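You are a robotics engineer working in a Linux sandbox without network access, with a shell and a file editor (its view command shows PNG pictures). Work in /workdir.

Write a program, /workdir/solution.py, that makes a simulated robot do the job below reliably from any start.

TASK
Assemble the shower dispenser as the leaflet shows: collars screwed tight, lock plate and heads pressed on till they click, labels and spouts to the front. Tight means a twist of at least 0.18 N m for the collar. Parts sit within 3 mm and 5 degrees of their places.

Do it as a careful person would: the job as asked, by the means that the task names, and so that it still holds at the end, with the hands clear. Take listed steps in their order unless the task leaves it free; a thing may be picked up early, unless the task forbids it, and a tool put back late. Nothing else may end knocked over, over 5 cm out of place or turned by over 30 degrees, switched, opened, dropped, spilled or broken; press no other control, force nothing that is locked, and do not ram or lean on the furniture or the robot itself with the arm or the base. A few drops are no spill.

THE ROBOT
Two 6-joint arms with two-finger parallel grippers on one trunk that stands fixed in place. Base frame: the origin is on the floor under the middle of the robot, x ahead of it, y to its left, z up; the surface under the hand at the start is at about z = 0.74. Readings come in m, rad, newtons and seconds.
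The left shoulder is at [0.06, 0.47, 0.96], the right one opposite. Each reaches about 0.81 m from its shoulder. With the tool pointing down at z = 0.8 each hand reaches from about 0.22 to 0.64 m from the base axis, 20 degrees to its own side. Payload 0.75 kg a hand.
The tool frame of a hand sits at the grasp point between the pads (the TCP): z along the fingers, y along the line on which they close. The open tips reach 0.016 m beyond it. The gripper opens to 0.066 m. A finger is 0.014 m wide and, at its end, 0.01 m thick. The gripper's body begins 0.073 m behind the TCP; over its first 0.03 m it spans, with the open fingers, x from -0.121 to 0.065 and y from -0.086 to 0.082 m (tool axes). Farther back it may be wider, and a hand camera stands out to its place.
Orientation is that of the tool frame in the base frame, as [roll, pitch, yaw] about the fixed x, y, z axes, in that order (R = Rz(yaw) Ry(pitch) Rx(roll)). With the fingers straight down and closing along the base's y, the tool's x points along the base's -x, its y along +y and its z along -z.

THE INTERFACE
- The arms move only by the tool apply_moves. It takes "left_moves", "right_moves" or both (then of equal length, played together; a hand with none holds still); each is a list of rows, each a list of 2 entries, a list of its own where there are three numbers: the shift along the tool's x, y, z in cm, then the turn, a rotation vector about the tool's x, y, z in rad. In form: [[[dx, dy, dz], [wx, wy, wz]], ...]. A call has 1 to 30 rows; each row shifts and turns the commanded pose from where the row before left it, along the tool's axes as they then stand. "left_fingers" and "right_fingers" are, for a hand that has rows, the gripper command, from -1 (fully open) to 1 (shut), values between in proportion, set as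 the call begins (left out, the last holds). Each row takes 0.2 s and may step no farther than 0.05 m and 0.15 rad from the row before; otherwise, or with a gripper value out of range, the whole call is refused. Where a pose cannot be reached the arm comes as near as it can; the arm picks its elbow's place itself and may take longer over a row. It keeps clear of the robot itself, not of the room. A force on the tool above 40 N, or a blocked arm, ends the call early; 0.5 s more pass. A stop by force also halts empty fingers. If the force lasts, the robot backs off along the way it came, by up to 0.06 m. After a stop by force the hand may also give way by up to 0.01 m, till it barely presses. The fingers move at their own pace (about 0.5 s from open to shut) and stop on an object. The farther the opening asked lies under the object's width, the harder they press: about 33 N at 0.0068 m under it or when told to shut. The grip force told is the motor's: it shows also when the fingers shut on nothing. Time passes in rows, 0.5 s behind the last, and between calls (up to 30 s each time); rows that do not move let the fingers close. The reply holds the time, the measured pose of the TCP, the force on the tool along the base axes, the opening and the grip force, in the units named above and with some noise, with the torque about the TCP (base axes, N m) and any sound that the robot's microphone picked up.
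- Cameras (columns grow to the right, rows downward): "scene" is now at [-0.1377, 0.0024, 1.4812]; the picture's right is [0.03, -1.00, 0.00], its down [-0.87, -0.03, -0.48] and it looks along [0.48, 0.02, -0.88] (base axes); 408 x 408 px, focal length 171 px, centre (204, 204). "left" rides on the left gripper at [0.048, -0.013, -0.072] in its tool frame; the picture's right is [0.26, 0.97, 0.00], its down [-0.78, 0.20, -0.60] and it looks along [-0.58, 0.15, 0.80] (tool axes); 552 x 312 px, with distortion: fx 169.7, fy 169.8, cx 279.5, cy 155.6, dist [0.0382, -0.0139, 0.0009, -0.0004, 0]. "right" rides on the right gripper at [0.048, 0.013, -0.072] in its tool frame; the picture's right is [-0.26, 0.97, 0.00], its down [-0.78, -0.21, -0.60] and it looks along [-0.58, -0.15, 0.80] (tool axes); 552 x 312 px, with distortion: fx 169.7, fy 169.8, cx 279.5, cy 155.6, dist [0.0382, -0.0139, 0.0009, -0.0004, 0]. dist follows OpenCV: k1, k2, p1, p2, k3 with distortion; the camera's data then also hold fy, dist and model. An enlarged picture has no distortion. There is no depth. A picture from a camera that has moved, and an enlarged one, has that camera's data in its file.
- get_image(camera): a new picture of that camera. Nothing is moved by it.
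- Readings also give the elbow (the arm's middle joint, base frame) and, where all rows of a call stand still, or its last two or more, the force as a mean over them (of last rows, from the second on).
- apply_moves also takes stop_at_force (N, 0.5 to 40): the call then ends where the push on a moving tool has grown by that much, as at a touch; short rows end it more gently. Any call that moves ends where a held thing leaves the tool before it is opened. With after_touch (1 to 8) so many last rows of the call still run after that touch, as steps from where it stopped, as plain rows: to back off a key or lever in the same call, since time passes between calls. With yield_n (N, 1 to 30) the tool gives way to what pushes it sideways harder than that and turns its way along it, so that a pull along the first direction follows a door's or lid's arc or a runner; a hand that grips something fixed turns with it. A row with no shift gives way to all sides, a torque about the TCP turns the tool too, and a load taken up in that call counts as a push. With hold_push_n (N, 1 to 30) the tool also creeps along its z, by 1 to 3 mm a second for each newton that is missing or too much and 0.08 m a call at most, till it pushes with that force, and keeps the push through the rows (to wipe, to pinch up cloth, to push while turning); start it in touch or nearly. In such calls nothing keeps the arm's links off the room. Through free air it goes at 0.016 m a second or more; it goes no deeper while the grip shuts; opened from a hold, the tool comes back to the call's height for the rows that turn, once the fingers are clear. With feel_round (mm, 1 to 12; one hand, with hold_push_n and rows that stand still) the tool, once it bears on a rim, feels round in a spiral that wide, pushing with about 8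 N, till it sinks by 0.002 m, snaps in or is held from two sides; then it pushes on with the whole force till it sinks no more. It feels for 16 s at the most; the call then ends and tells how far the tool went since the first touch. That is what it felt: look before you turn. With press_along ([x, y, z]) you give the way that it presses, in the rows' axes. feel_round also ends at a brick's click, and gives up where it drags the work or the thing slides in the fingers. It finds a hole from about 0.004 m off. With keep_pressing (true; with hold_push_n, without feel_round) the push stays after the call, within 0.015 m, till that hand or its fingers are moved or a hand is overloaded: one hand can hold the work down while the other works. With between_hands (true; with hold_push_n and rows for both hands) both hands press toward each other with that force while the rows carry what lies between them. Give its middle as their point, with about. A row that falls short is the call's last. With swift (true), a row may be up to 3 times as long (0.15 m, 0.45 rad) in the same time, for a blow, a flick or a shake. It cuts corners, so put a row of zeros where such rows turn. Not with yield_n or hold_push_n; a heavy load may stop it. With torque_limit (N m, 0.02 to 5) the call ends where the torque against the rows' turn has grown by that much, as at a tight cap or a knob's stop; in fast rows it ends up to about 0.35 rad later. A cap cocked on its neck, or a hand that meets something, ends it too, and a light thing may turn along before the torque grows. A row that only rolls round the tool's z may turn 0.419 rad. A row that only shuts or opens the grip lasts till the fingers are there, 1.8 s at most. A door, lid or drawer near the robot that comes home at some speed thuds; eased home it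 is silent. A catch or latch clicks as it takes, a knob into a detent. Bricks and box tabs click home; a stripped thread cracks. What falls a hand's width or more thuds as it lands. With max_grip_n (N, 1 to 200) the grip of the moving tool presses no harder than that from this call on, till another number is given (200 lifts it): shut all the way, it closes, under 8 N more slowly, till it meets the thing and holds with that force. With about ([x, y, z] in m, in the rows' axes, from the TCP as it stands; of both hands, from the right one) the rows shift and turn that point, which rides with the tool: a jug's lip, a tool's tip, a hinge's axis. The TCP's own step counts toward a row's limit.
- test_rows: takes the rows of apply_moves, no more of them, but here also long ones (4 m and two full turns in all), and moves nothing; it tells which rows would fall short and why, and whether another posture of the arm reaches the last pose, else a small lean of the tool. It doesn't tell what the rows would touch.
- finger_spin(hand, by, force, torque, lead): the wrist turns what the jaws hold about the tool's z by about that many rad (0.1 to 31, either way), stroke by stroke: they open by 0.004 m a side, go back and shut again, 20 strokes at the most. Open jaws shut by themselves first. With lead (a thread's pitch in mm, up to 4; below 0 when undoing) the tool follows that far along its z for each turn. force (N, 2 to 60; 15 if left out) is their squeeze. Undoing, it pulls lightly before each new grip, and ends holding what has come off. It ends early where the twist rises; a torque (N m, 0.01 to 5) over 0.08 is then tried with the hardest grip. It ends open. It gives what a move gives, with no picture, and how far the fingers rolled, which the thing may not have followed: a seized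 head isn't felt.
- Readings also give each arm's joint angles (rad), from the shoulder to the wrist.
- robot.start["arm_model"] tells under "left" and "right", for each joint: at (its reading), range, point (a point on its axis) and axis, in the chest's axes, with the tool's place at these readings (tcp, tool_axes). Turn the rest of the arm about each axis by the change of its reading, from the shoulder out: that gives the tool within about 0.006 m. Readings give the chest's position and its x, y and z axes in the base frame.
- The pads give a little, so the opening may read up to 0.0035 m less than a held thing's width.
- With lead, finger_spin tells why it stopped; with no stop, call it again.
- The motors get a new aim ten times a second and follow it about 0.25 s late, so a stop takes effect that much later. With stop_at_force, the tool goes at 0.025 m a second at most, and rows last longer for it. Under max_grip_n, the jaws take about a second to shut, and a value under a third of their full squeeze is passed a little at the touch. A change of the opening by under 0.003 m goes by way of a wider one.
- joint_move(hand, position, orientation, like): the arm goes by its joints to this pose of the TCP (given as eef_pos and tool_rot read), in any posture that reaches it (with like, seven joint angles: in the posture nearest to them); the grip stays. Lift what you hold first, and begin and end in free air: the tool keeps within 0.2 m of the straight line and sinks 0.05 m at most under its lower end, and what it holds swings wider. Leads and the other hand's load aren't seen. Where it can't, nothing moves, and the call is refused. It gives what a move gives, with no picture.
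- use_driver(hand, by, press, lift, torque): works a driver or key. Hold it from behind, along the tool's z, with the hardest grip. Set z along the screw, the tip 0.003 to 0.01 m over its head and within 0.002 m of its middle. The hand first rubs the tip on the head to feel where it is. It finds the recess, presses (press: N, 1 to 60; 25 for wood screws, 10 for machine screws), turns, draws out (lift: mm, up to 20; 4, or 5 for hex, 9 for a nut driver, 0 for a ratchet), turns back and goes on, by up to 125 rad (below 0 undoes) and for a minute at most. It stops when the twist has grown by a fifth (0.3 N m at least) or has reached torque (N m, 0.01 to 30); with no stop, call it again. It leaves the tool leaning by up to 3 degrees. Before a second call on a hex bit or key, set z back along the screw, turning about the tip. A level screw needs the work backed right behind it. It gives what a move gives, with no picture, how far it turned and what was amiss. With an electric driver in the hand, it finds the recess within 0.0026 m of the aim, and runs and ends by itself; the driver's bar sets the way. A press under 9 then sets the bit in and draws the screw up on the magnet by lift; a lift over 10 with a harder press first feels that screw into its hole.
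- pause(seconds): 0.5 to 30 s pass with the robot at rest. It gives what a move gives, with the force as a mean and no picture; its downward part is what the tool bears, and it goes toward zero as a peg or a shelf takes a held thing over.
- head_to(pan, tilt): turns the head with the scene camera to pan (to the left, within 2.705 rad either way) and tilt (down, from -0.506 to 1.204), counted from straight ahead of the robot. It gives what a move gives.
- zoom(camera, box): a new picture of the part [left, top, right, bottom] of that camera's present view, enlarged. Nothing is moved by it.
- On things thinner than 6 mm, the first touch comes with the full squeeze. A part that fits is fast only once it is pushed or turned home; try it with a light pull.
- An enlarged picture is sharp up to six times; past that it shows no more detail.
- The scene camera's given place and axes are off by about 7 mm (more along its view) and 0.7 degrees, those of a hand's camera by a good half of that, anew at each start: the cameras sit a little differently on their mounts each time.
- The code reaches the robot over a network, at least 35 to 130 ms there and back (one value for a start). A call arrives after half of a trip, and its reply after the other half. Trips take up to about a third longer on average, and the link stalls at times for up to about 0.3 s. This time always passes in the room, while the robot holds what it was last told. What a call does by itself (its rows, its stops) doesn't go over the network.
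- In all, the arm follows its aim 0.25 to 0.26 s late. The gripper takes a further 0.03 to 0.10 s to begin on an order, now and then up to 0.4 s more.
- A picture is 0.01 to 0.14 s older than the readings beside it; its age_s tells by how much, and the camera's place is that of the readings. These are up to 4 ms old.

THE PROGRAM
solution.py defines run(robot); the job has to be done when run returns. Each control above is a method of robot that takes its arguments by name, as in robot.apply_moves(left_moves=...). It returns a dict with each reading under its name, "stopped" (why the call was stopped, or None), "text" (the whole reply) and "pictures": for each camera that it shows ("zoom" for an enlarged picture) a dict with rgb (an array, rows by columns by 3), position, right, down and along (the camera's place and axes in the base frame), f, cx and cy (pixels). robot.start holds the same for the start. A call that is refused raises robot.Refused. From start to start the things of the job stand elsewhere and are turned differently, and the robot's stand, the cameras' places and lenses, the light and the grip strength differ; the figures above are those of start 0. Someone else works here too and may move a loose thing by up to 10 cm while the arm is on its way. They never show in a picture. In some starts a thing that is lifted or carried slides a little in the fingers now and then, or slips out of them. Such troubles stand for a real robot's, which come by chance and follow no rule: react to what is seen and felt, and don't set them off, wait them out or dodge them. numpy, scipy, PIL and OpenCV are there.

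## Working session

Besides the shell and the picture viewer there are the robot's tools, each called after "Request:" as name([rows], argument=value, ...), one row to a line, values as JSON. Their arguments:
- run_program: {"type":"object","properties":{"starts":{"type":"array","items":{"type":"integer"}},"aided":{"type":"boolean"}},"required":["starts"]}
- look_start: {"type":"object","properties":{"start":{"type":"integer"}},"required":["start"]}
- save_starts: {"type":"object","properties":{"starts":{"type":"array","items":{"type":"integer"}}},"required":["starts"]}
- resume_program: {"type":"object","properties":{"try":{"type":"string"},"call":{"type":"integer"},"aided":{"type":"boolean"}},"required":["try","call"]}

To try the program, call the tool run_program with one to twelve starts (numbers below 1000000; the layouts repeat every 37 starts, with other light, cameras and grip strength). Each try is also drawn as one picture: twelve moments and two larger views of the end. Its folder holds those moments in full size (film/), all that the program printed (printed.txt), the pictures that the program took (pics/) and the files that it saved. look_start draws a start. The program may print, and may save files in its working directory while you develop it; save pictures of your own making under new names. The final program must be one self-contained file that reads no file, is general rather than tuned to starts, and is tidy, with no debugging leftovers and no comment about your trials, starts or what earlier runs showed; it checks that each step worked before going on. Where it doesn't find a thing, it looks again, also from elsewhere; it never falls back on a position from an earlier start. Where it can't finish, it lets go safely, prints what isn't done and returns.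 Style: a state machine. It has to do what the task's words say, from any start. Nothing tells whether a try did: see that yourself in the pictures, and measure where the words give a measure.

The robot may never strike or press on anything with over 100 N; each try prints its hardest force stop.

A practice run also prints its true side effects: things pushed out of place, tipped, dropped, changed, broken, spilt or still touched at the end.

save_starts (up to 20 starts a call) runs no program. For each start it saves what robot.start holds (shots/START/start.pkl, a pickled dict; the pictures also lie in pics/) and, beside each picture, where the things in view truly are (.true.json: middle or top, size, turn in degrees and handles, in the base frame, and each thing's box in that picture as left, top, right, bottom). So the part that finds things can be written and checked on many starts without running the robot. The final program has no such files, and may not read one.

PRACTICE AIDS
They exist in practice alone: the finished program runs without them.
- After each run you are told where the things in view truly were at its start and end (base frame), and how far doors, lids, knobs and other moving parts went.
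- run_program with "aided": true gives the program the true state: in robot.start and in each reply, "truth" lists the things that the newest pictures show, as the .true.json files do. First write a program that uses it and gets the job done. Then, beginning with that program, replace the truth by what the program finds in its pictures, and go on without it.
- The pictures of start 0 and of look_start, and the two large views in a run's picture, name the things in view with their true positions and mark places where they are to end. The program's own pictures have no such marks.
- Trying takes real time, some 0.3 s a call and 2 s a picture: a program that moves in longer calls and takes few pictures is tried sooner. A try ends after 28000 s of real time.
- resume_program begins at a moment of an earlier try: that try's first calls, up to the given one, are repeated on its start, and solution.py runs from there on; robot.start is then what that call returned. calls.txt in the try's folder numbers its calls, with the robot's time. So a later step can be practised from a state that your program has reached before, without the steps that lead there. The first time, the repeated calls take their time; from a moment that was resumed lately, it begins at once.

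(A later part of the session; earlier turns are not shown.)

```bash
cd /workdir; cat src/i_skills.py
```

```text
# ---------------------------------------------------------------- what the hands do


def load_of(world, arm):
    return next((thing for thing in world.things if thing.parent is arm.tool), None)


def travel(world, arm, q, width=None):
    """Takes the tool, and what it holds, over all that is in the way to a posture."""
    load = load_of(world, arm)
    path = Room(world.bodies(but=load)).route(arm, q, load)
    if path is None:
        raise Trouble('no free way for the %s hand' % arm.side)
    path = np.vstack([arm.q, path])
    steps = offset(forward(path[:-1])[0], forward(path[1:])[0])
    way = np.r_[0, np.cumsum(np.maximum(length(steps[:, :3]) / (30 * MM), length(steps[:, 3:]) / 0.13))]
    stops = np.linspace(0, way[-1], int(way[-1]) + 2)[1:]
    path = np.transpose([np.interp(stops, way, joint) for joint in path.T])
    for leg in np.array_split(path, len(path) // 10 + 1):
        if not arm.follow(leg, width):
            raise Trouble('the %s arm was stopped on its way' % arm.side)


def park(world, arms):
    for arm in arms:
        if not arm.parked:
            travel(world, arm, arm.parking)


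def bring(world, arm, goal, width=None):
    """Travels to a pose of the tool with the other arm out of the way. An arm that has not yet been seen
    against the board goes by way of a look at the bracket."""
    park(world, [other for other in world.arms if other is not arm])
    if not len(arm.drift.postures):
        get_bearings(world, arm)
    if not Room(world.bodies(but=load_of(world, arm))).admits(arm, goal, arm.width if width is None else width):
        raise Trouble('the %s hand cannot get there' % arm.side)
    travel(world, arm, arm.posture(goal)[0], width)


def get_bearings(world, arm):
    tilt, yaw, x, y, z = ((0, 50, 0.07, 0.12, 0.23), (0, 20, 0.12, 0.2, 0.25), (-15, 70, 0.03, 0.16, 0.22))[arm.attempts % 3]
    arm.attempts += 1
    goal = frame(turn(-arm.sign * yaw * DEG * Z) @ DOWN, (x, arm.sign * y, z)) @ spin(Y, tilt * DEG)
    for _ in range(30):
        if arm.posture(goal)[1] < 0.3:
            goal = frame(p=0.01 * unit((arm.mount[:3, 3] - goal[:3, 3]) * (1, 1, 0))) @ goal
    travel(world, arm, arm.posture(goal)[0], OPEN)
    if not (arm.calibrated or world.calibrate(arm)):
        raise Trouble('the %s camera does not make out the fingers' % arm.side)
    world.look(arm)


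def examine(world, arm, thing):
    """Looks at a part; where it is not as expected, seeks it close by, or turned in its seat. Tells whether it has
    stayed put."""
    before = thing.pose
    views = world.look(arm, [thing])
    if thing.seat:
        if thing.credit < GOOD:
            turned = on_holder(thing, views, world.bodies(but=thing) + arm.fingers, thing.seat.pose)
            thing.credit, thing.local = max(turned, (thing.credit, thing.local), key=lambda result: result[0])
        return thing.credit > 0.2
    if thing.credit < GOOD:
        world.find(thing, views, thing.kind.centre(before), 0.13, (thing.credit, thing.local))
        if thing.found and apart(thing.kind, thing.pose, before) > 4 * MM:
            world.look(arm, [thing])
    thing.found = thing.sure = thing.credit > FAIR
    if not thing.found:
        world.phantoms.append(thing.kind.centre(before))
    return thing.found and apart(thing.kind, thing.pose, before) < 8 * MM


def grasp(world, move):
    """Goes to a part and grips it. Tells whether the part was still where the move expected it."""
    arm, thing, back = move.arm, move.thing, move.thing.kind.grasps.back
    move.find_way_out(world, move.taking())
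    bring(world, arm, move.taking(back), move.opening)
    if not (examine(world, arm, thing) and move.has_room(world)):
        return False
    arm.settle(move.taking(back), across=2 * MM, height=5 * MM, angle=1.5 * DEG)
    arm.glide(move.taking(14 * MM))
    if not (examine(world, arm, thing) and move.has_room(world)):
        arm.glide(frame(p=(back - 14 * MM) * move.outward) @ arm.pose())
        return False
    arm.settle(move.taking(14 * MM), height=4 * MM)
    arm.glide(move.taking())
    if -arm.miss(move.taking())[0] @ move.outward > 5 * MM:
        raise Trouble('the fingers have met something beside the %s' % thing.name)
    arm.settle(move.taking(), across=1.2 * MM, tries=3)
    if not arm.grip(move.width, length(rotvec(move.righting[:3, :3]))):
        raise Trouble('the %s did not come into the fingers' % thing.name)
    return True


def pick_up(world, move):
    """Takes the gripped part as riding with the tool, centred between the pads, and lifts it free."""
    thing, skew = move.thing, lean(move.righting) / DEG / 4
    move.origin = Spot(thing.pose, rise_from(Room(world.bodies(but=thing)), thing))
    thing.attach(move.arm.tool)
    thing.local = move.righting @ thing.local
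    thing.local = shift(y=-(thing.local @ move.grasp @ inv(move.righting))[1, 3]) @ thing.local
    tilt = (0.7, 0.7) if thing.kind is HEAD else (1.5, 2.5)
    thing.doubt = thing.slipping(spread(*vec(1.5, 0.7, 1.5, *tilt, 1.5) + skew))
    lift(world, move.arm, thing)


def lift(world, arm, thing):
    arm.glide(shift(z=rise_from(Room(world.bodies(but=thing)), thing)) @ arm.pose())


def watch(world, move, points=None):
    """Looks at the held part, and at the part that it is to go on."""
    return world.look(move.arm, [move.thing] + [move.seat.on] * isinstance(move.seat.on, Thing), points)


def aim(world, move, station, aside=np.zeros(3)):
    """Holds the part at a station over its seat, looking and correcting till it is centred."""
    arm, thing, seat = move.arm, move.thing, move.seat
    height, level = seat.stations[station]
    across, angle = (0.6 * MM, min(0.8 * DEG, 0.8 * MM / thing.kind.bounds[1, 1])) if station else (1.5 * MM, 1.2 * DEG)
    for _ in range(4):
        closely = station and thing.kind is not HEAD
        shown = around(thing.kind.bounds[1, 0] / MM, (level / MM,), 4) if closely else thing.kind.hull
        watch(world, move, np.vstack([carry(thing.pose, shown), seat.pose[:3, 3] + (level + height - 8 * MM) * Z]))
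        if not move.can_land(world):
            raise Trouble('the %s has shifted too far in the fingers' % thing.name)
        goal, point = frame(p=aside) @ move.placing(height), carry(thing.local, (0, 0, level))
        away, askew = arm.miss(goal, point)
        if length(away[:2]) < across and length(askew) < 1.2 * angle:
            return
        if arm.settle(goal, point, 0.8 * across, 2 * MM, angle) and length(away[:2]) < 3 * across and length(askew) < 2 * DEG:
            return
    if length(arm.miss(goal, point)[0][:2]) > 3 * MM:
        raise Trouble('the %s cannot be brought over its place' % thing.name)


def deliver(world, move):
    bring(world, move.arm, move.placing(move.seat.stations[0, 0]))
    for station, (height, _) in enumerate(move.seat.stations):
        if station:
            move.arm.glide(move.placing(height))
            if move.height() > height + 7 * MM:
                raise Trouble('something is in the way of the %s' % move.thing.name)
        aim(world, move, station)


def sink(move, aside=np.zeros(3)):
    """Lowers the part in short steps till it rests or is caught. Gives how far above its seat it has stayed."""
    arm, rest = move.arm, move.seat.rest
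    beyond = 0 if move.thing.kind is PLATE else 4 * MM
    height, stalls = move.height(), 0
    while stalls < 2 and height > rest - beyond + 1.5 * MM:
        goal = max(height - (8 if height > rest + 12 * MM else 6) * MM - 2 * MM * stalls, rest - beyond)
        arm.glide(frame(p=aside) @ move.placing(goal), touch=True)
        height, before = move.height(), height
        stalls = (2 if height < rest + 2 * MM else stalls + 1) if before - height < 0.5 * (before - goal) else 0
    return height


def insert(world, move):
    """Lowers the part into its seat, and presses a head on. Where it catches on the way or a head does not click,
    lifts it, aims afresh and tries again."""
    arm, thing, seat = move.arm, move.thing, move.seat
    aside, clicks = np.zeros(3), arm.clicks
    for attempt in range(5):
        if sink(move, aside) > seat.rest + 4 * MM and thing.kind is HEAD:
            arm.feel()
        down = move.height() < seat.rest + 5 * MM and (thing.kind is not HEAD or seat.misfit(thing)[0] < 3.5 * MM)
        if not down or thing.kind is HEAD:
            thing.doubt = thing.doubt + thing.slipping(WRENCHED / (9 if thing.kind in (HEAD, COLLAR) else 2))
        if thing.kind is HEAD and down and arm.clicks == clicks:
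            arm.press(MOST_FORCE)
            down = attempt > 1
        if arm.clicks > clicks:
            thing.fast = thing.kind is HEAD
            return
        if down:
            watch(world, move)
            if seat.misfit(thing)[1] < seat.rest + 4 * MM and seat.misfit(thing)[2] < 10 * DEG:
                return
        aside = min(attempt, 2) * 0.5 * MM * vec(np.cos(2.4 * attempt), np.sin(2.4 * attempt), 0)
        arm.glide(shift(z=seat.stations[1, 0] - move.height()) @ arm.pose())
        aim(world, move, 1, aside)
    raise Trouble('the %s does not go into its place' % thing.name)


def back_off(world, move):
    move.arm.open(move.opening)
    move.find_way_out(world, move.arm.pose())
    move.arm.glide(frame(p=move.thing.kind.grasps.back * move.outward) @ move.arm.pose())


def let_go(world, move):
    move.thing.attach(None)
    move.thing.doubt = spread(1, 1, 1.5, 1, 1, 1)
    if move.thing.fast:
        move.seat.fill(move.thing)
    back_off(world, move)


def withdraw(world, arm):
    """After a mishap: takes a hand out from among the parts, with its load if it still has one."""
    load = load_of(world, arm)
    if load and arm.width < 2.5 * MM:
        load.attach(None)
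        load.found = load.sure = False
        arm.held_width, load = 0.0, None
    if load:
        load.doubt = load.slipping(WRENCHED)
        lift(world, arm, load)
    else:
        if arm.shut and arm.width > 2 * MM:
            arm.open(arm.width + 14 * MM)
        room, tool = Room(world.bodies()), arm.pose()
        if room.hand_gaps(arm, tool[None], arm.q[None], vec(arm.width))[0].min() < 15 * MM:
            arm.glide(frame(p=45 * MM * unit(Z - tool[:3, 1] * tool[2, 1])) @ tool)


# ---------------------------------------------------------------- pressing a part home, and turning a spout to the front

MOST_FORCE = 32


def fingertips(seat, yaws, tilts):
    """Poses of the tool that have the tips of the fingers, or their lower edges, on top of a seat's part."""
    top = frame(p=carry(seat.part.pose, seat.kind.bounds[1] * Z)) @ spin(Z, heading(seat.pose) + yaws)
    return top @ frame(DOWN) @ spin(Y, tilts) @ shift(5 * MM * np.sign(tilts), 0, -16 * MM)


def press_home(world, seat):
    """Presses on the top of the plate or a head with the fingertips, which also sets a head level. The part is fast
    if it clicks or is seen to be down. Each further try goes about it in another way."""
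    thing, room = seat.part, Room(world.bodies(but=seat.part))
    width, step = (52 * MM, 180) if thing.kind is PLATE else (6 * MM, 30)
    turns = np.array(list(product(range(0, 360, step), fan(30, 10)))) * DEG
    tools = fingertips(seat, *turns.T)
    costs = np.array([room.strain(arm, tools, width) + room.strain(arm, shift(z=50 * MM) @ tools, width)
                      + 0.5 * arm.parked for arm in world.arms])
    costs += 4 * np.abs(turns[:, 1]) + thing.presses * RANDOM.random(costs.shape)
    a, k = np.unravel_index(costs.argmin(), costs.shape)
    arm, thing.presses = world.arms[a], thing.presses + 1
    if costs[a, k] >= NEVER:
        raise Trouble('no hand can press on the %s' % seat.name)
    bring(world, arm, shift(z=50 * MM) @ tools[k], width)
    if thing.fast and not examine(world, arm, thing):
        seat.empty()
        raise Trouble('the %s is gone' % seat.name)
    for height, lower in ((50, 8), (8, -1)):
        if lower < 0 or not thing.fast:
            world.look(arm, [thing])
        arm.settle(shift(z=height * MM) @ fingertips(seat, *turns[k]), (0, 0, 16 * MM), 1.5 * MM, 3 * MM)
        arm.glide(shift(z=lower * MM) @ fingertips(seat, *turns[k]), touch=lower < 0)
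    thing.doubt, thing.level = spread(0.5, 0.5, 0.5 if thing.fast else 2, 1, 1, 1.5), True
    thing.fast |= arm.press(MOST_FORCE)
    arm.glide(shift(z=45 * MM) @ arm.pose())
    world.look(arm, [thing])
    thing.fast |= seat.holds(thing) and thing.credit > GOOD and seat.misfit(thing)[1] < 0.9 * MM


def swivel(world, seat):
    head = seat.part
    move = Options(world, head).direct(seat)
    if move.cost >= NEVER or not grasp(world, move):
        raise Trouble('the %s cannot be gripped' % seat.name)
    arm, axis = move.arm, frame(p=head.pose[:3, 3])
    turning = spin(Z, -seat.yaw())
    arm.glide(axis @ turning @ inv(axis) @ arm.pose(), touch=True)
    head.local, head.doubt, head.level = head.local @ turning, spread(0.5, 0.5, 0.5, 1, 1, 5), False
    back_off(world, move)
    examine(world, arm, head)


# ---------------------------------------------------------------- screwing a collar tight

PITCH = 3.2 * MM
TIGHT = 0.31
COLLAR_OPENING = 45 * MM
BACK = shift(z=-38 * MM)


def collar_grasp(collar, angles, tilt):
    return frame(p=collar.pose[:3, 3] + 11 * MM * Z) @ spin(Z, angles) @ frame(DOWN) @ spin(Y, tilt) @ shift(z=-8 * MM)


def plan_stroke(world, collar, at_hand):
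    """The arm, the tool's tilt and its first and last angle about the collar that make the longest clockwise turn."""
    room, angles, options = Room(world.bodies(but=collar)), -np.arange(0, 720, 6) * DEG, []
    for arm, tilt in product(world.arms, vec(0, 6, -6, 12, -12, 20, -20, 30, -30) * DEG):
        tools = collar_grasp(collar, angles, tilt)
        q, play = arm.posture(tools)
        free = (room.strain(arm, tools, COLLAR_OPENING) < NEVER) & (play > 0.17) & (arm.posture(tools @ BACK)[1] > 0.08)
        breaks = np.flatnonzero(np.r_[True, ~(free[1:] & free[:-1]) | (np.abs(np.diff(q, axis=0)).max(1) > 0.25), True])
        k = np.diff(breaks).argmax()
        first, last = angles[breaks[k]], angles[breaks[k + 1] - 1]
        ease = min(np.median(play[breaks[k]:breaks[k + 1]]), 0.5)
        merit = first - last - 6 * abs(tilt) + 4 * ease + 0.8 * (arm is at_hand) - 2 * collar.mishaps.get((arm, tilt), 0)
        if first - last > 0.6:
            options.append((merit, arm, tilt, first, last))
    if not options:
        raise Trouble('no hand can turn the collar')
    return max(options, key=lambda option: option[0])[1:]


def screw(arm, collar, tilt, first, angles, push=4 * MM, wait=0):
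    """Takes the tool round the collar's axis through some angles, following the thread with a light push."""
    tools = shift(z=(angles - first) * PITCH / (2 * np.pi) - push) @ collar_grasp(collar, angles, tilt)
    if not arm.follow(arm.posture(tools)[0], touch=True, wait=wait):
        raise Trouble('the %s hand was stopped at the collar' % arm.side)
    return angles[-1]


def stroke(arm, seat, tilt, first, last):
    """Turns the held collar: briskly while it is well above its seat, then step by step, feeling the twist, and
    by little steps where that rises. Tells whether it has come tight, and the angle reached."""
    collar, angle, strong = seat.part, first, 0
    brisk = max(last, first - (seat.misfit(collar)[1] - 1.5 * MM) * 2 * np.pi / PITCH)
    if brisk < first - 0.2:
        angle = screw(arm, collar, tilt, first, np.arange(first - 0.13, brisk - 0.07, -0.13))
    while angle > last + 0.03 and arm.width > arm.held_width - 2 * MM:
        near = arm.twist > 0.14
        angle = screw(arm, collar, tilt, first, vec(angle - (0.04 if near else 0.12)), wait=2 * near)
        strong += arm.twist > 0.7 * TIGHT
        if arm.twist > (1 if near else 1.3) * TIGHT or strong > 5:
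            return True, angle
    return False, angle


def swing(arm, collar, tilt, start, end):
    """Takes the open fingers round the collar."""
    angles = np.linspace(start, end, int(abs(end - start) / 0.14) + 2)
    if not arm.follow(arm.posture(collar_grasp(collar, angles, tilt))[0]):
        raise Trouble('the %s hand was stopped beside the collar' % arm.side)


def tighten(world, seat, at_hand):
    """Screws the collar down stroke by stroke, with a look before each grip; where it binds above its seat, turns it
    back."""
    collar, bottle = seat.part, seat.on
    arm, tilt, first, last = plan_stroke(world, collar, at_hand)
    collar.mishaps[arm, tilt] = collar.mishaps.get((arm, tilt), 0) + 1
    bring(world, arm, collar_grasp(collar, first, tilt) @ BACK, COLLAR_OPENING)
    world.look(arm, [collar, bottle])
    arm.settle(collar_grasp(collar, first, tilt) @ BACK, across=2 * MM, height=4 * MM, angle=1.5 * DEG)
    arm.glide(collar_grasp(collar, first, tilt))
    turned, tight = 0.0, False
    while not tight and turned < 4.5 * 2 * np.pi:
        world.look(arm, [collar, bottle])
        if not seat.holds(collar):
            break
        arm.settle(collar_grasp(collar, first, tilt), across=0.8 * MM)
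        if not arm.grip(32 * MM):
            raise Trouble('the collar did not come into the fingers')
        height = arm.pose()[2, 3]
        tight, angle = stroke(arm, seat, tilt, first, last)
        turned += first - angle
        collar.local = shift(z=arm.pose()[2, 3] - height) @ collar.local
        collar.doubt = spread(0.7, 0.7, 1.5, 1, 1, 1)
        arm.open(COLLAR_OPENING)
        if not tight:
            swing(arm, collar, tilt, angle, first)
    world.look(arm, [collar, bottle])
    if tight and seat.misfit(collar)[1] > 2.5 * MM:
        swing(arm, collar, tilt, angle, last)
        arm.grip(32 * MM)
        screw(arm, collar, tilt, last, np.arange(last, first, 0.1), 0.0)
        arm.open(COLLAR_OPENING)
        tight, collar.doubt = False, JOLTED
    collar.fast = tight
    arm.glide(arm.pose() @ BACK)
```

```bash
cd /workdir; cat src/j_job.py
```

```text
# ---------------------------------------------------------------- the state machine

PATIENCE = 450
HEAD_POSES = ((0, 0.9), (0.1, 1.05), (-0.1, 0.75))
PATCHES = np.array(list(product((-70, 90, 250), (-300, -100, 100, 300), (20,)))) * MM


class Job:
    """Each state is a method that does one step, checks it, and gives the next state."""

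    def __init__(self, robot):
        self.robot, self.world = robot, World(robot)
        self.troubles = Trouble, ValueError, robot.Refused
        self.move = self.thing = self.seat = self.arm = None
        self.head_turns = self.searches = self.swivels = 0
        self.ready = self.surveyed = self.reviewed = False
        self.unsearched = []

    def run(self):
        """Each step uses up some of the patience, and one that fails ten times as much."""
        state, patience = self.prepare, PATIENCE
        while state:
            try:
                state, patience = state(), patience - 1
            except self.troubles as trouble:
                print('Trouble: %s.' % trouble)
                state, patience = self.recover, patience - 10
            if state and patience < 0:
                state = self.give_up

    def prepare(self):
        """Takes the hands out of the scene camera's way, and finds the board."""
        for arm in self.world.arms:
            if not arm.parked:
                arm.follow(np.linspace(arm.q, arm.parking, 12)[1:])
        pan, tilt = HEAD_POSES[self.head_turns % len(HEAD_POSES)]
        self.head_turns += 1
        self.robot.head_to(pan=pan, tilt=tilt)
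        self.ready = self.world.find_board()
        if not self.ready:
            raise Trouble('the board is not to be seen')
        self.world.find_leaflet()
        return self.survey

    def survey(self):
        park(self.world, self.world.arms)
        self.ready = self.surveyed = self.world.survey()
        if not self.ready:
            raise Trouble('the board has moved')
        return self.choose

    def choose(self):
        """Picks what to do next within the leaflet's first step that is not yet done."""
        world = self.world
        if self.move and self.move.thing.held:
            return self.carry
        self.move = None
        step = next((step for step in world.steps if not all(seat.done for seat in step)), None)
        if step is None:
            return self.finish if self.reviewed else self.review
        for self.seat in step:
            if self.seat.part and not self.seat.done:
                return self.fasten
        parts = [thing for thing in world.things if not thing.seat and any(seat.takes(thing) for seat in step)]
        for self.thing in parts:
            if not self.thing.found:
                return self.search if self.surveyed else self.survey
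            if self.thing.credit < (FAIR if self.thing.sure else GOOD) or world.seat_under(self.thing):
                return self.inspect
        known = [thing for thing in parts if thing.labelled() or len(thing.eyes) > 3]
        self.thing = min(parts, key=lambda thing: len(thing.eyes))
        if known:
            self.move = best_move(world, known, step)
        return self.take if self.move else self.inspect

    def search(self):
        """Looks for a missing part through a hand's camera, patch by patch outward from where it was last."""
        world, thing = self.world, self.thing
        if not self.unsearched:
            self.searches += 1
            if self.searches > 4:
                return self.give_up
            self.unsearched = sorted(PATCHES, key=lambda patch: -length(patch - thing.centre)) + [thing.centre]
        middle = self.unsearched.pop()
        points = middle + CORNERS * vec(80, 100, 20) * MM
        arm, pose = viewpoint(world, points + 30 * MM * Z, shun=thing.eyes)
        if arm:
            bring(world, arm, pose)
            world.find(thing, world.look(arm, points=points), middle, 0.17)
            thing.found, thing.sure = thing.credit > FAIR, False
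            thing.eyes.append(arm.camera.pose[:3, 3])
        if thing.found:
            self.unsearched, thing.eyes = [], []
            return self.inspect
        if self.unsearched:
            return self.search
        park(world, world.arms)
        return self.prepare

    def inspect(self):
        """Takes a close look at a part, from a new side; at a bottle, from one where its label may be."""
        world, thing = self.world, self.thing
        if len(thing.eyes) > 7:
            return self.give_up
        sides = [] if thing.labelled() else [(thing.pose @ spin(Z, k * np.pi / 2))[:3, :3] @ -X for k in np.flatnonzero(thing.faces >= 0)]
        arm, pose = viewpoint(world, carry(thing.pose, thing.kind.core), sides, shun=thing.eyes)
        thing.eyes.append(thing.centre if arm is None else (pose @ arm.camera.local)[:3, 3])
        if arm is None:
            thing.found = self.surveyed = False
            return self.choose
        bring(world, arm, pose)
        self.arm = arm
        return self.check

    def check(self):
        """Looks at a part from where the hand is, and counts it as in a seat if it is."""
        world, thing = self.world, self.thing
        if not examine(world, self.arm, thing):
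            self.surveyed = False
        seat = thing.found and thing.labelled() and world.seat_under(thing)
        if seat:
            seat.fill(thing)
            if not seat.rest:
                seat.confirm()
        elif self.move and isinstance(self.move.seat, Seat):
            raise Trouble('the %s has not stayed in its place' % thing.name)
        return self.choose

    def take(self):
        self.arm, self.thing, self.surveyed = self.move.arm, self.move.thing, False
        if not grasp(self.world, self.move):
            return self.choose
        pick_up(self.world, self.move)
        self.thing.eyes = []
        return self.carry

    def carry(self):
        """Brings the held part over its seat, or over a free spot where that has failed again and again."""
        move = self.move
        if move.failures > 6:
            return self.give_up
        if move.failures > 1 or not move.can_land(self.world):
            move.seat, move.turn = spot_for(self.world, move), np.eye(4)
        deliver(self.world, move)
        return self.put_in if isinstance(move.seat, Seat) else self.set_down

    def put_in(self):
        move = self.move
        insert(self.world, move)
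        let_go(self.world, move)
        if not move.thing.fast:
            return self.check
        examine(self.world, self.arm, move.thing)
        return self.choose

    def set_down(self):
        sink(self.move)
        let_go(self.world, self.move)
        self.thing.visits.append(self.move.seat.pose)
        return self.check

    def fasten(self):
        """Screws a collar tight, or presses the plate or a head home."""
        world, seat, thing = self.world, self.seat, self.seat.part
        if not thing.fast and thing.kind is COLLAR:
            tighten(world, seat, self.arm)
        elif not thing.fast:
            press_home(world, seat)
        if not thing.fast:
            if not seat.holds(thing) or thing.credit < 0.3:
                seat.empty()
            raise Trouble('the %s is not fast' % seat.name)
        if thing.kind is HEAD and abs(seat.yaw()) > 3 * DEG and self.swivels < 6:
            return self.straighten
        if thing.kind is HEAD and self.reviewed and not thing.level and thing.presses < 5:
            return self.level
        seat.confirm()
        return self.choose

    def straighten(self):
        self.swivels += 1
        swivel(self.world, self.seat)
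        return self.fasten

    def level(self):
        press_home(self.world, self.seat)
        return self.fasten

    def review(self):
        """Goes over the heads once more, as the work on its neighbours may have tilted or turned one."""
        for seat in self.world.steps[-1]:
            seat.done, seat.part.level, seat.part.doubt = False, False, spread(0.7, 0.7, 0.7, 1, 1, 4)
        self.reviewed = True
        return self.choose

    def recover(self):
        if self.move:
            self.move.blame()
        for arm in self.world.arms:
            withdraw(self.world, arm)
        return self.survey if self.ready else self.prepare

    def finish(self):
        park(self.world, self.world.arms)
        print('The dispenser is assembled.')

    def give_up(self):
        """Sets down what is held, takes the hands away and tells what is left to do."""
        world, move = self.world, self.move
        try:
            for arm in world.arms:
                withdraw(world, arm)
            if move and move.thing.held:
                move.seat, move.turn = spot_for(world, move), np.eye(4)
                bring(world, move.arm, move.placing(move.seat.stations[0, 0]))
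                sink(move)
                let_go(world, move)
            park(world, world.arms)
        except self.troubles as trouble:
            print('Trouble: %s.' % trouble)
        print('Not done: %s.' % ', '.join(seat.name for seat in world.seats if not seat.done))


def run(robot):
    Job(robot).run()
```

```bash
cd /workdir; cat src/h_plan.py
```

```text
# ---------------------------------------------------------------- where there is room for a hand, and ways to get there


def hand_points():
    """Points on the gripper's skin (mm), each with the way it moves as the fingers open."""
    rows = []
    for z, side in product((16, 9, 1, -9, -21, -34, -53, -73), (-1, 1)):
        half, thick = (np.interp(z, (-75, -34, 16), sizes) for sizes in ((30, 16.7, 6.5), (50, 25, 8.5)))
        rows += [(x, side * y, z, side) for x, y in ((-half, 1), (half, 1), (-half, thick), (0, thick), (half, thick))]
    bulk = [*product((-38, -13, 13, 38), np.linspace(-86, 86, 9), (-73,)),
            *product((-38, 38), np.linspace(-86, 86, 5), (-100, -125)), *product((0,), (-86, 86), (-100, -125)),
            *product((45, 65), (-30, 0, 30), (-65, -90)), *product((-62, -83, -104, -125), (-22, 22), (-92,)),
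            *product((-125,), (-22, 0, 22), range(-106, -177, -14)), *(around(45, (-150, -185, -220, -245), 8) / MM)]
    table = np.array(rows + [(*point, 0) for point in bulk])
    return table[:, :3] * MM, table[:, 3]


HAND_POINTS, HAND_SIDES = hand_points()
NEVER = 1e3


def tightness(gaps, least, ample):
    """Nothing where the smallest gap is ample (mm), 1 where it is the least allowed, and beyond that NEVER."""
    lack = (ample - gaps.min(-1) / MM) / (ample - least)
    return np.where(lack > 1, NEVER, np.maximum(lack, 0) ** 2)


class Room:
    """The solids that stand in the way."""

    def __init__(self, bodies):
        self.solids = []
        for body in bodies:
            pose, pad = body.pose, 0 if getattr(body, 'sure', True) else 5 * MM
            for solid in body.shape.solids:
                corners, normals = carry(pose, solid.corners), solid.planes[:, :3] @ pose[:3, :3].T
                if corners[:, 2].max() > 1 * MM:
                    planes = np.c_[normals, solid.planes[:, 3] - normals @ pose[:3, 3] - pad].astype(np.float32)
                    self.solids.append((corners.min(0), corners.max(0), planes))

    def gaps(self, P, most=35 * MM, lenience=1):
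        """How far each point is from the solids and from the ground, where the gap counts so many times."""
        flat = np.ascontiguousarray(P.reshape(-1, 3).T, np.float32)
        gaps = np.minimum((flat[2] - ground(flat.T)) * lenience, most)
        for low, high, planes in self.solids:
            near = np.flatnonzero((flat[1] > low[1] - most) & (flat[1] < high[1] + most) & (flat[2] < high[2] + most))
            near = near[np.abs(flat[0, near] - (low[0] + high[0]) / 2) < (high[0] - low[0]) / 2 + most]
            gaps[near] = np.minimum(gaps[near], (planes[:, :3] @ flat[:, near] + planes[:, 3:]).max(0))
        return gaps.reshape(P.shape[:-1])

    def hand_gaps(self, arm, tools, q, widths, lenience=1):
        """The gaps at the fingers, and at the rest of the hand and the forearm."""
        finger = HAND_SIDES != 0
        local = HAND_POINTS[finger] + np.multiply.outer(np.multiply.outer(widths, HAND_SIDES[finger] / 2), Y)
        elbow, wrist = np.moveaxis(carry(arm.mount, forward(q)[1][:, 2:4]), 1, 0)
        forearm = elbow[:, None] + np.linspace(0, 1, 7)[:, None] * (wrist - elbow)[:, None]
        return (self.gaps(carry(tools, local), lenience=lenience),
                np.c_[self.gaps(carry(tools, HAND_POINTS[~finger])), self.gaps(forearm, 80 * MM) - 45 * MM])

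    def strain(self, arm, tools, widths):
        """What speaks against each of many poses of the tool: its reach, its tilt and how close things are."""
        shape, tools = tools.shape[:-2], tools.reshape(-1, 4, 4)
        widths = np.broadcast_to(widths, shape).ravel()
        costs, tilt = np.full(len(tools), NEVER), np.pi - lean(tools)
        hopeful = np.flatnonzero((tilt < 100 * DEG) & (backward(inv(arm.mount) @ tools)[1] > -0.2))
        for chunk in np.array_split(hopeful, len(hopeful) // 3000 + 1):
            q, play = arm.posture(tools[chunk], 1)
            chunk, q, play = chunk[play > 0.1], q[play > 0.1], play[play > 0.1]
            fingers, bulk = self.hand_gaps(arm, tools[chunk], q, widths[chunk], 3)
            costs[chunk] = (np.maximum((0.5 - play) / 0.35, 0) ** 2 + (tilt[chunk] / (55 * DEG)) ** 2
                            + 1.5 * tightness(fingers, 1.5, 9) + 1.5 * tightness(bulk, 6, 28))
        return costs.reshape(shape)

    def admits(self, arm, tool, width):
        """Whether the arm can have its tool at a pose at all."""
        q, play = arm.posture(tool[None])
        return play[0] > 0 and min(gaps.min() for gaps in self.hand_gaps(arm, tool[None], q, vec(width))) > -1.5 * MM

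    def route(self, arm, goal, load=None):
        """Postures that lead to a goal posture over all that is in the way, or None."""
        def raised(q, height, pull):
            pose = arm.pose(q)
            inward = unit((arm.mount[:3, 3] - pose[:3, 3]) * (1, 1, 0))
            q, play = arm.posture(frame(p=max(height - pose[2, 3], 0) * Z + pull * inward) @ pose, 1)
            return q if play > 0.02 else None

        def gaps_along(path):
            tools = arm.pose(path)
            parts = list(self.hand_gaps(arm, tools, path, np.full(len(path), arm.width)))
            if load is not None:
                parts.append(self.gaps(carry(tools @ load.local, load.kind.skin)))
            return np.min([part.min(1) for part in parts], 0)

        best, least = None, NEVER
        ends = gaps_along(np.array([arm.q, goal]))
        for height, pull in product((0, 0.12, 0.16, 0.2, 0.24, 0.29, 0.35, 0.42), (0, 0.04, 0.1)):
            vias = [raised(q, height, pull) for q in (arm.q, goal)]
            if any(via is None for via in vias):
                continue
            knots, path = [arm.q, *vias, goal], []
            for a, b in zip(knots, knots[1:]):
                n = int(np.abs(b - a) @ vec(0.6, 0.6, 0.45, 0.2, 0.25, 0.12) / 0.015) + 1
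                path.append(a + (b - a) * np.arange(1, n + 1)[:, None] / n)
            path = np.vstack(path)
            gaps, place = gaps_along(path), arm.pose(path)[:, :3, 3]
            aside = [length(place[:, :2] - place[k, :2]) + 0.1 * np.abs(place[:, 2] - place[k, 2]) for k in (0, -1)]
            aside[0] += 0.1 * np.abs(path - arm.q)[:, 3:].max(1)
            aside[1] += 0.1 * np.abs(path - goal)[:, 3:].max(1)
            wanted = np.minimum(np.minimum(ends[0] + 0.5 * aside[0], ends[1] + 0.5 * aside[1]), 30 * MM)
            cost = 0.02 * len(path) + 2 * pull + 400 * max(0, (wanted - gaps).max())
            if gaps.min() > min(*ends, 8 * MM) - 2 * MM and cost < least:
                best, least = path, cost
        return best


# ---------------------------------------------------------------- grasps, and moves from grasp to release


class Grasps:
    """The ways to hold a kind of part, and how far behind them the hand starts (mm). A part that looks the same
    after a turn has twins of each."""

    def __init__(self, twins, back):
        self.twins, self.back = spin(Z, np.arange(twins) * 2 * np.pi / twins), back * MM
        self.taken, self.held = np.zeros((2, 0, 4, 4))
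        self.widths, self.openings, self.costs, self.risks, self.usual = np.zeros((5, 0))

    def add(self, width, yaws, point, tilts, depth, cost, skews=((0, 0),), rights=False, risk=0, roll=0):
        """Pinches of a width (mm) for each turn about the part's z, at a point in the turned axes, rolled about x there,
        for each tilt about the closing line; the point lies at a depth beyond the TCP. A skew turns the closing line
        about x and z, and the part either stays so or rights itself between the pads. The risk counts where it is put
        in its seat so."""
        for yaw, tilt, (about_x, about_z) in product(yaws, tilts, skews):
            pinch = spin(Z, yaw * DEG) @ shift(*vec(*point) * MM) @ spin(X, roll * DEG)
            tool, skew = frame(DOWN) @ spin(Y, tilt * DEG) @ shift(z=-depth * MM), vec(about_x, 0, about_z) * DEG
            taken = pinch @ frame(turn(skew)) @ tool
            self.taken, self.held = np.vstack([self.taken, [taken]]), np.vstack([self.held, [pinch @ tool if rights else taken]])
            self.widths, self.costs = np.r_[self.widths, width * MM], np.r_[self.costs, cost + 5 * length(skew)]
            self.risks, self.usual = np.r_[self.risks, risk], np.r_[self.usual, cost < 1.45]
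        self.openings = np.minimum(self.widths + 17 * MM, OPEN)


def fan(most, step):
    return np.arange(-most, most + 1, step)


def list_grasps():
    quarters = (0, 90, 180, 270)
    grasps = BOTTLE.grasps = Grasps(1, 60)
    grasps.add(50, quarters, (0, 0, 70), fan(90, 10), 0, 0)
    grasps.add(50, quarters, (0, 0, 48), fan(110, 10), 3, 0.5)
    grasps.add(23.8, range(0, 360, 45), (0, 0, 102), fan(60, 20), 7, 1.4)
    for side, level in product((-1, 1), (16, 36, 58, 78)):
        grasps.add(50, quarters, (14 * side, 0, level), side * np.arange(84, 133, 6), 8, 1.5, product(fan(12, 12), repeat=2), True)
    grasps = PUMP.grasps = Grasps(24, 45)
    grasps.add(12, (0,), (0, 0, 13), fan(90, 10), 8, 0)
    grasps = COLLAR.grasps = Grasps(24, 45)
    grasps.add(32, (0,), (0, 0, 11), (0,), 8, 0)
    grasps.add(32, (0,), (0, 0, 11), fan(90, 10), 8, 0.4)
    grasps = PLATE.grasps = Grasps(2, 45)
    for place in (-108, -96, -64, -32, 0, 32, 64, 96, 108):
        cost = abs(place) / 80
        grasps.add(46, (90,), (place, 0, 2.5), fan(50, 10), 10, cost)
        grasps.add(46, (90,), (place, 0, 2.5), (0,), 14.4, cost + 1)
        grasps.add(46, (90,), (place, 0, 2.5), fan(45, 5), 9, cost + 1.5, product((-9, 9), (0,)))
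    grasps = HEAD.grasps = Grasps(1, 45)
    for yaw, risk in ((180, 0), (0, 3)):
        grasps.add(24.5, (yaw,), (0, 0, 15), fan(70, 10), 7, 0, risk=risk)
        for aside in (14, 28):
            grasps.add(24.5, (yaw - aside, yaw + aside), (0, 0, 15), fan(40, 10), 7, aside / 50, risk=risk)
    for side, depth in product((-1, 1), (9, 12)):
        grasps.add(52, (90 * side,), (0, 14 * side, 16), fan(110, 10), depth, depth / 9, product((0,), fan(11, 11)), risk=6)
    makeshift = dict(tilts=fan(60, 15), skews=list(product(fan(15, 15), (0,))), rights=True, risk=NEVER)
    for yaw, way in ((0, -1), (180, 1)):
        grasps.add(24.5, yaw + fan(38, 19), (0, 0, 15), depth=12, cost=1.7, **makeshift)
        for place, depth in product((22, 27, 32), (11, 14)):
            grasps.add(8.1, (yaw,), (way * place, 0, 16), depth=depth, cost=1.5 + place / 30, **makeshift)
        for roll in (-90, 90):
            grasps.add(21, (yaw,), (0, 0, 10.5), depth=11, cost=1.5, roll=roll, **makeshift)
            grasps.add(6.5, (yaw,), (way * 28, 0, 16.2), depth=13, cost=2.5, roll=roll, **makeshift)


list_grasps()


def ways_out(room, arm, tools, openings, back):
    """For poses of the tool, the best of three shifts that take the open fingers off a part, along the fingers or
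    more upward, and its cost."""
    y, z = tools[:, :3, 1], tools[:, :3, 2]
    costs, shifts = np.full(len(tools), NEVER), -back * z
    for share in (0, 0.5, 1):
        k = np.flatnonzero(costs > 3)
        way = back * unit(share * unit(Z - y[k] * y[k, 2:]) - (1 - share) * z[k])
        cost = share + np.max([room.strain(arm, frame(p=part * way) @ tools[k], openings[k]) for part in (0.3, 0.6, 1)], 0)
        turned = backward(inv(arm.mount) @ frame(p=way) @ tools[k])[0] - backward(inv(arm.mount) @ tools[k])[0]
        better = (cost < costs[k]) & (np.abs(turned).max(-1, initial=0) < 1.0)
        costs[k[better]], shifts[k[better]] = cost[better], way[better]
    return costs, shifts


def holding(room, arm, kind, poses, rises, ways):
    """For each pose of a part and each of some ways (grasp, width, opening) to hold it: the cost of coming to it or
    leaving it, open-handed and, laden, through some heights above it; and the twin that makes it least."""
    tools = poses[:, None, None] @ kind.grasps.twins[:, None] @ ways[0]
    widths, openings = (np.broadcast_to(way, tools.shape[:-2]) for way in ways[1:])
    costs = room.strain(arm, tools, openings)
    for rise in rises:
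        live = costs < NEVER
        costs[live] = np.maximum(costs[live], room.strain(arm, shift(z=rise) @ tools[live], widths[live]))
    live = costs < NEVER
    costs[live] = np.maximum(costs[live], ways_out(room, arm, tools[live], openings[live], kind.grasps.back)[0])
    return costs.min(1), costs.argmin(1)


class Spot:
    """A place to set a part down on the way."""

    on, rest = None, 3 * MM

    def __init__(self, pose, rise=25 * MM):
        self.pose, self.stations = pose, np.array([(rise, 0)])


class Move:
    """One part taken by one arm with one grasp to its seat, or to a spot where it is taken afresh."""

    def __init__(self, cost, arm, thing, seat, grasp, taken, placed):
        grasps = thing.kind.grasps
        self.cost, self.arm, self.thing, self.seat = cost, arm, thing, seat
        self.grasp, self.turn = grasps.twins[taken] @ grasps.taken[grasp], grasps.twins[placed] @ inv(grasps.twins[taken])
        self.righting = inv(grasps.held[grasp]) @ grasps.taken[grasp]
        self.width, self.opening = grasps.widths[grasp], grasps.openings[grasp]
        self.alike = length(offset(grasps.taken, grasps.taken[grasp]) * vec(20, 20, 20, 1, 1, 1)) < 0.4
        self.failures, self.outward, self.origin = 0, Z, None

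    def blame(self):
        """Makes this arm, and grasps like this one, less likely to be chosen for the part again."""
        self.failures += 1
        self.thing.mishaps[self.arm] = self.thing.mishaps.get(self.arm, 0) + 0.3 + 0.7 * self.alike

    def taking(self, short=0.0):
        """The tool's pose at the grip, or short of it by so much."""
        return frame(p=short * self.outward) @ self.thing.pose @ self.grasp

    def has_room(self, world):
        return Room(world.bodies(but=self.thing)).strain(self.arm, self.taking(), self.opening) < NEVER

    def can_land(self, world):
        """Whether the part, as it now lies in the fingers, can be put in its place."""
        room = Room(world.bodies(but=self.thing))
        return all(room.admits(self.arm, self.placing(height), self.width) for height in (self.seat.rest, self.seat.stations[0, 0]))

    def find_way_out(self, world, tool):
        room, back = Room(world.bodies(but=self.thing)), self.thing.kind.grasps.back
        self.outward = ways_out(room, self.arm, tool[None], vec(self.opening), back)[1][0] / back

    def placing(self, height):
        return shift(z=height) @ self.seat.pose @ self.turn @ inv(self.thing.local)

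    def height(self):
        return self.thing.pose[2, 3] - self.seat.pose[2, 3]


def rise_from(room, thing):
    """How far a part has to be lifted straight up to come free."""
    rises = np.arange(20, 111, 10) * MM
    free = room.gaps(carry(shift(z=rises) @ thing.pose, thing.kind.skin)).min(1) > 2 * MM
    return rises[free.argmax()] + 10 * MM


def resting_places(world, room, kind, stands, count):
    """Poses of a part on some of its stands, at roomy spots of the board: by turns near to both arms and to one."""
    spots = np.array([(x, y, 0) for x in range(-60, 171, 10) for y in range(-340, 341, 10)]) * MM
    space = room.gaps(spots[:, None] + np.outer((5, 30, 60, 90), Z) * MM, 60 * MM + kind.radius / 2, 100).min(1)
    reaches = np.sort([length((spots - arm.mount[:3, 3])[:, :2]) for arm in world.arms], 0)
    space[(space < 30 * MM) | (spots[:, 0] < BOARD[0] * MM + min(kind.radius, 50 * MM) - 5 * MM)] = -1
    chosen = []
    for k in range(count):
        chosen.append(spots[(space - 0.4 * np.maximum(reaches[k % 2] - 0.48, 0)).argmax()])
        space[length(spots - chosen[-1]) < 50 * MM] = -1
    poses = frame(p=np.array(chosen))[:, None, None] @ spin(Z, np.arange(0, 360, 20) * DEG)[:, None] @ stands
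    poses = kind.grounded((poses @ shift(*-kind.middle)).reshape(-1, 4, 4))
    return poses[room.gaps(carry(poses, kind.skin) + 2 * MM * Z, lenience=100).min(1) > 12 * MM]


def spot_for(world, move):
    """The handiest spot for a part as it is held: where it stands firm, else where it came from, else anyhow."""
    room, kind, held = Room(world.bodies(but=move.thing)), move.thing.kind, move.thing.local
    anyhow = frame(DOWN) @ spin(Y, fan(40, 20) * DEG) @ frame(held[:3, :3])
    choices = [[Spot(pose) for pose in resting_places(world, room, kind, stands, 12)] for stands in (kind.stands, anyhow)]
    for spots in (choices[0], [move.origin], choices[1]):
        tools = np.reshape([spot.pose for spot in spots], (-1, 4, 4)) @ inv(held)
        costs = sum(room.strain(move.arm, shift(z=height) @ tools, move.opening) for height in (Spot.rest, 25 * MM, 50 * MM))
        if costs.min(initial=NEVER) < NEVER:
            return spots[(costs + move.failures * RANDOM.random(len(costs))).argmin()]
    raise Trouble('there is no place to set the %s down' % move.thing.name)


class Options:
    """The moves that are open for one part: what it costs each arm to take it with each of the promising grasps."""

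    def __init__(self, world, thing):
        self.world, self.thing, self.kind, self.room = world, thing, thing.kind, Room(world.bodies(but=thing))
        grasps = self.kind.grasps
        taking, twins = self.costs(thing.pose[None], [rise_from(self.room, thing)], (grasps.taken, grasps.widths, grasps.openings))
        gripping = np.array([[grasps.costs + thing.mishaps.get(arm, 0)] for arm in world.arms])
        self.which = np.union1d(np.flatnonzero(grasps.usual), np.argsort((taking + gripping).min((0, 1)))[:40])
        self.taking, self.twins, self.gripping = (table[..., self.which] for table in (taking + gripping, twins, gripping))
        self.ways = grasps.held[self.which], grasps.widths[self.which], grasps.openings[self.which]

    def costs(self, poses, rises, ways):
        """Costs and twins by arm, pose and grasp."""
        return map(np.array, zip(*[holding(self.room, arm, self.kind, poses, rises, ways) for arm in self.world.arms]))

    def landing(self, seat):
        costs, turns = self.costs((shift(z=seat.rest) @ seat.pose)[None], [3 * MM, seat.stations[0, 0] - seat.rest], self.ways)
        loose = Room([other for other in self.world.things if other.found and other.parent is None and other is not self.thing])
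        blocked = loose.gaps(carry(shift(z=vec(5, 15, 25) * MM) @ seat.pose, self.kind.skin)).min() < -3 * MM
        return costs + self.kind.grasps.risks[self.which] + NEVER * blocked, turns

    def cheapest(self, costs, turns, seat_at):
        a, s, g = np.unravel_index(costs.argmin(), costs.shape)
        return Move(costs[a, s, g], self.world.arms[a], self.thing, seat_at(s), self.which[g], self.twins[a, 0, g], turns[a, s, g])

    def direct(self, seat):
        placing, turns = self.landing(seat)
        return self.cheapest(self.taking + placing + NEVER * (not self.thing.labelled()), turns, lambda _: seat)

    def staged(self, seat):
        """The first of the cheapest two or three moves that take the part to a seat by way of free spots, rather
        ones where it has not been before."""
        stages = resting_places(self.world, self.room, self.kind, self.kind.stands, 6)
        if not len(stages) or self.taking.min() >= NEVER:
            return self.direct(seat)
        staying, turns = self.costs(shift(z=Spot.rest) @ stages, [30 * MM], self.ways)
        onward, stale = self.landing(seat)[0], 0
        for visit in self.thing.visits + [self.thing.pose]:
            stale = stale + 2 * (length(offset(stages, visit) * vec(25, 25, 25, 2, 2, 2)) < 1)[:, None] + 0.3 * bool(self.thing.visits)
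        for _ in range(2):
            left = (staying + onward + self.gripping).min((0, 2))[:, None] + 2.5 + stale
            onward = np.minimum(onward, (staying + left).min(1, keepdims=True))
        return self.cheapest(self.taking + staying + left, turns, lambda s: Spot(stages[s]))


def best_move(world, things, seats):
    """Shares the parts out to the seats so that all the moves are easy, and gives the easiest of them, or None."""
    options = {thing: Options(world, thing) for thing in things}
    moves = {(thing, seat): options[thing].direct(seat) for thing in things for seat in seats if seat.takes(thing)}
    shares = [list(zip(things, order)) for order in permutations(seats, len(things))]
    share = min((share for share in shares if all(pair in moves for pair in share)),
                key=lambda share: sum(min(moves[pair].cost, 7) for pair in share))
    choices = [moves[pair] for pair in share]
    for thing, seat in share:
        if min(move.cost for move in choices) > 5.5:
            choices.append(options[thing].staged(seat))
    move = min(choices, key=lambda move: move.cost)
    return move if move.cost < NEVER else None


def viewpoint(world, points, sides=(), cone=50 * DEG, shun=()):
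    """An arm and a pose of its tool from which its camera sees the points well: if given, from within a cone round
    one of some sides, and not from near some places."""
    room, middle, options = Room(world.bodies()), points.mean(0), []
    blockers = [body for body in world.bodies() if body.shape.outside(carry(inv(body.pose), middle)) > 3 * MM]
    for arm in world.arms:
        n = 30000
        turns = spin(Z, RANDOM.uniform(-np.pi, np.pi, n)) @ frame(turn(RANDOM.normal(0, (0.15, 0.35, 0), (n, 3))) @ DOWN)
        tools = frame(p=middle) @ turns @ shift(RANDOM.uniform(0.02, 0.16, n), 0, -RANDOM.uniform(0.04, 0.22, n))
        eyes = (tools @ arm.camera.local)[:, :3, 3]
        aslant = np.arccos((unit(eyes - middle) @ np.transpose(sides)).max(1)) if len(sides) else np.zeros(n)
        costs = 10 * np.maximum(aslant - cone, 0)
        some = np.argsort(costs, kind='stable')[:2500]
        tools, eyes, costs = tools[some], eyes[some], costs[some]
        costs += room.strain(arm, tools, OPEN) + 4 * length(eyes - middle)
        costs += 0.2 * np.abs(arm.posture(tools, 1)[0] - arm.q).sum(1)
        costs += 0.8 * any(not other.parked for other in world.arms if other is not arm)
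        for eye in shun:
            costs += 3 * np.exp(-(length(eyes - eye) / 0.08) ** 2)
        for k in np.argsort(costs)[:40]:
            if costs[k] < NEVER:
                fingers = [Body(finger.shape, tools[k] @ finger.local, blur=4 * MM) for finger in arm.fingers]
                hidden = np.mean(ranges(blockers + fingers, eyes[k], unit(points - eyes[k])) < length(points - eyes[k]))
                gaps = room.hand_gaps(arm, tools[k][None], arm.posture(tools[k][None])[0], vec(OPEN))[0]
                options.append((costs[k] + 6 * hidden + tightness(gaps[0], 12, 30), arm, tools[k]))
    cost, arm, tool = min(options, key=lambda option: option[0], default=(NEVER, None, None))
    return (arm, tool) if cost < NEVER else (None, None)
```

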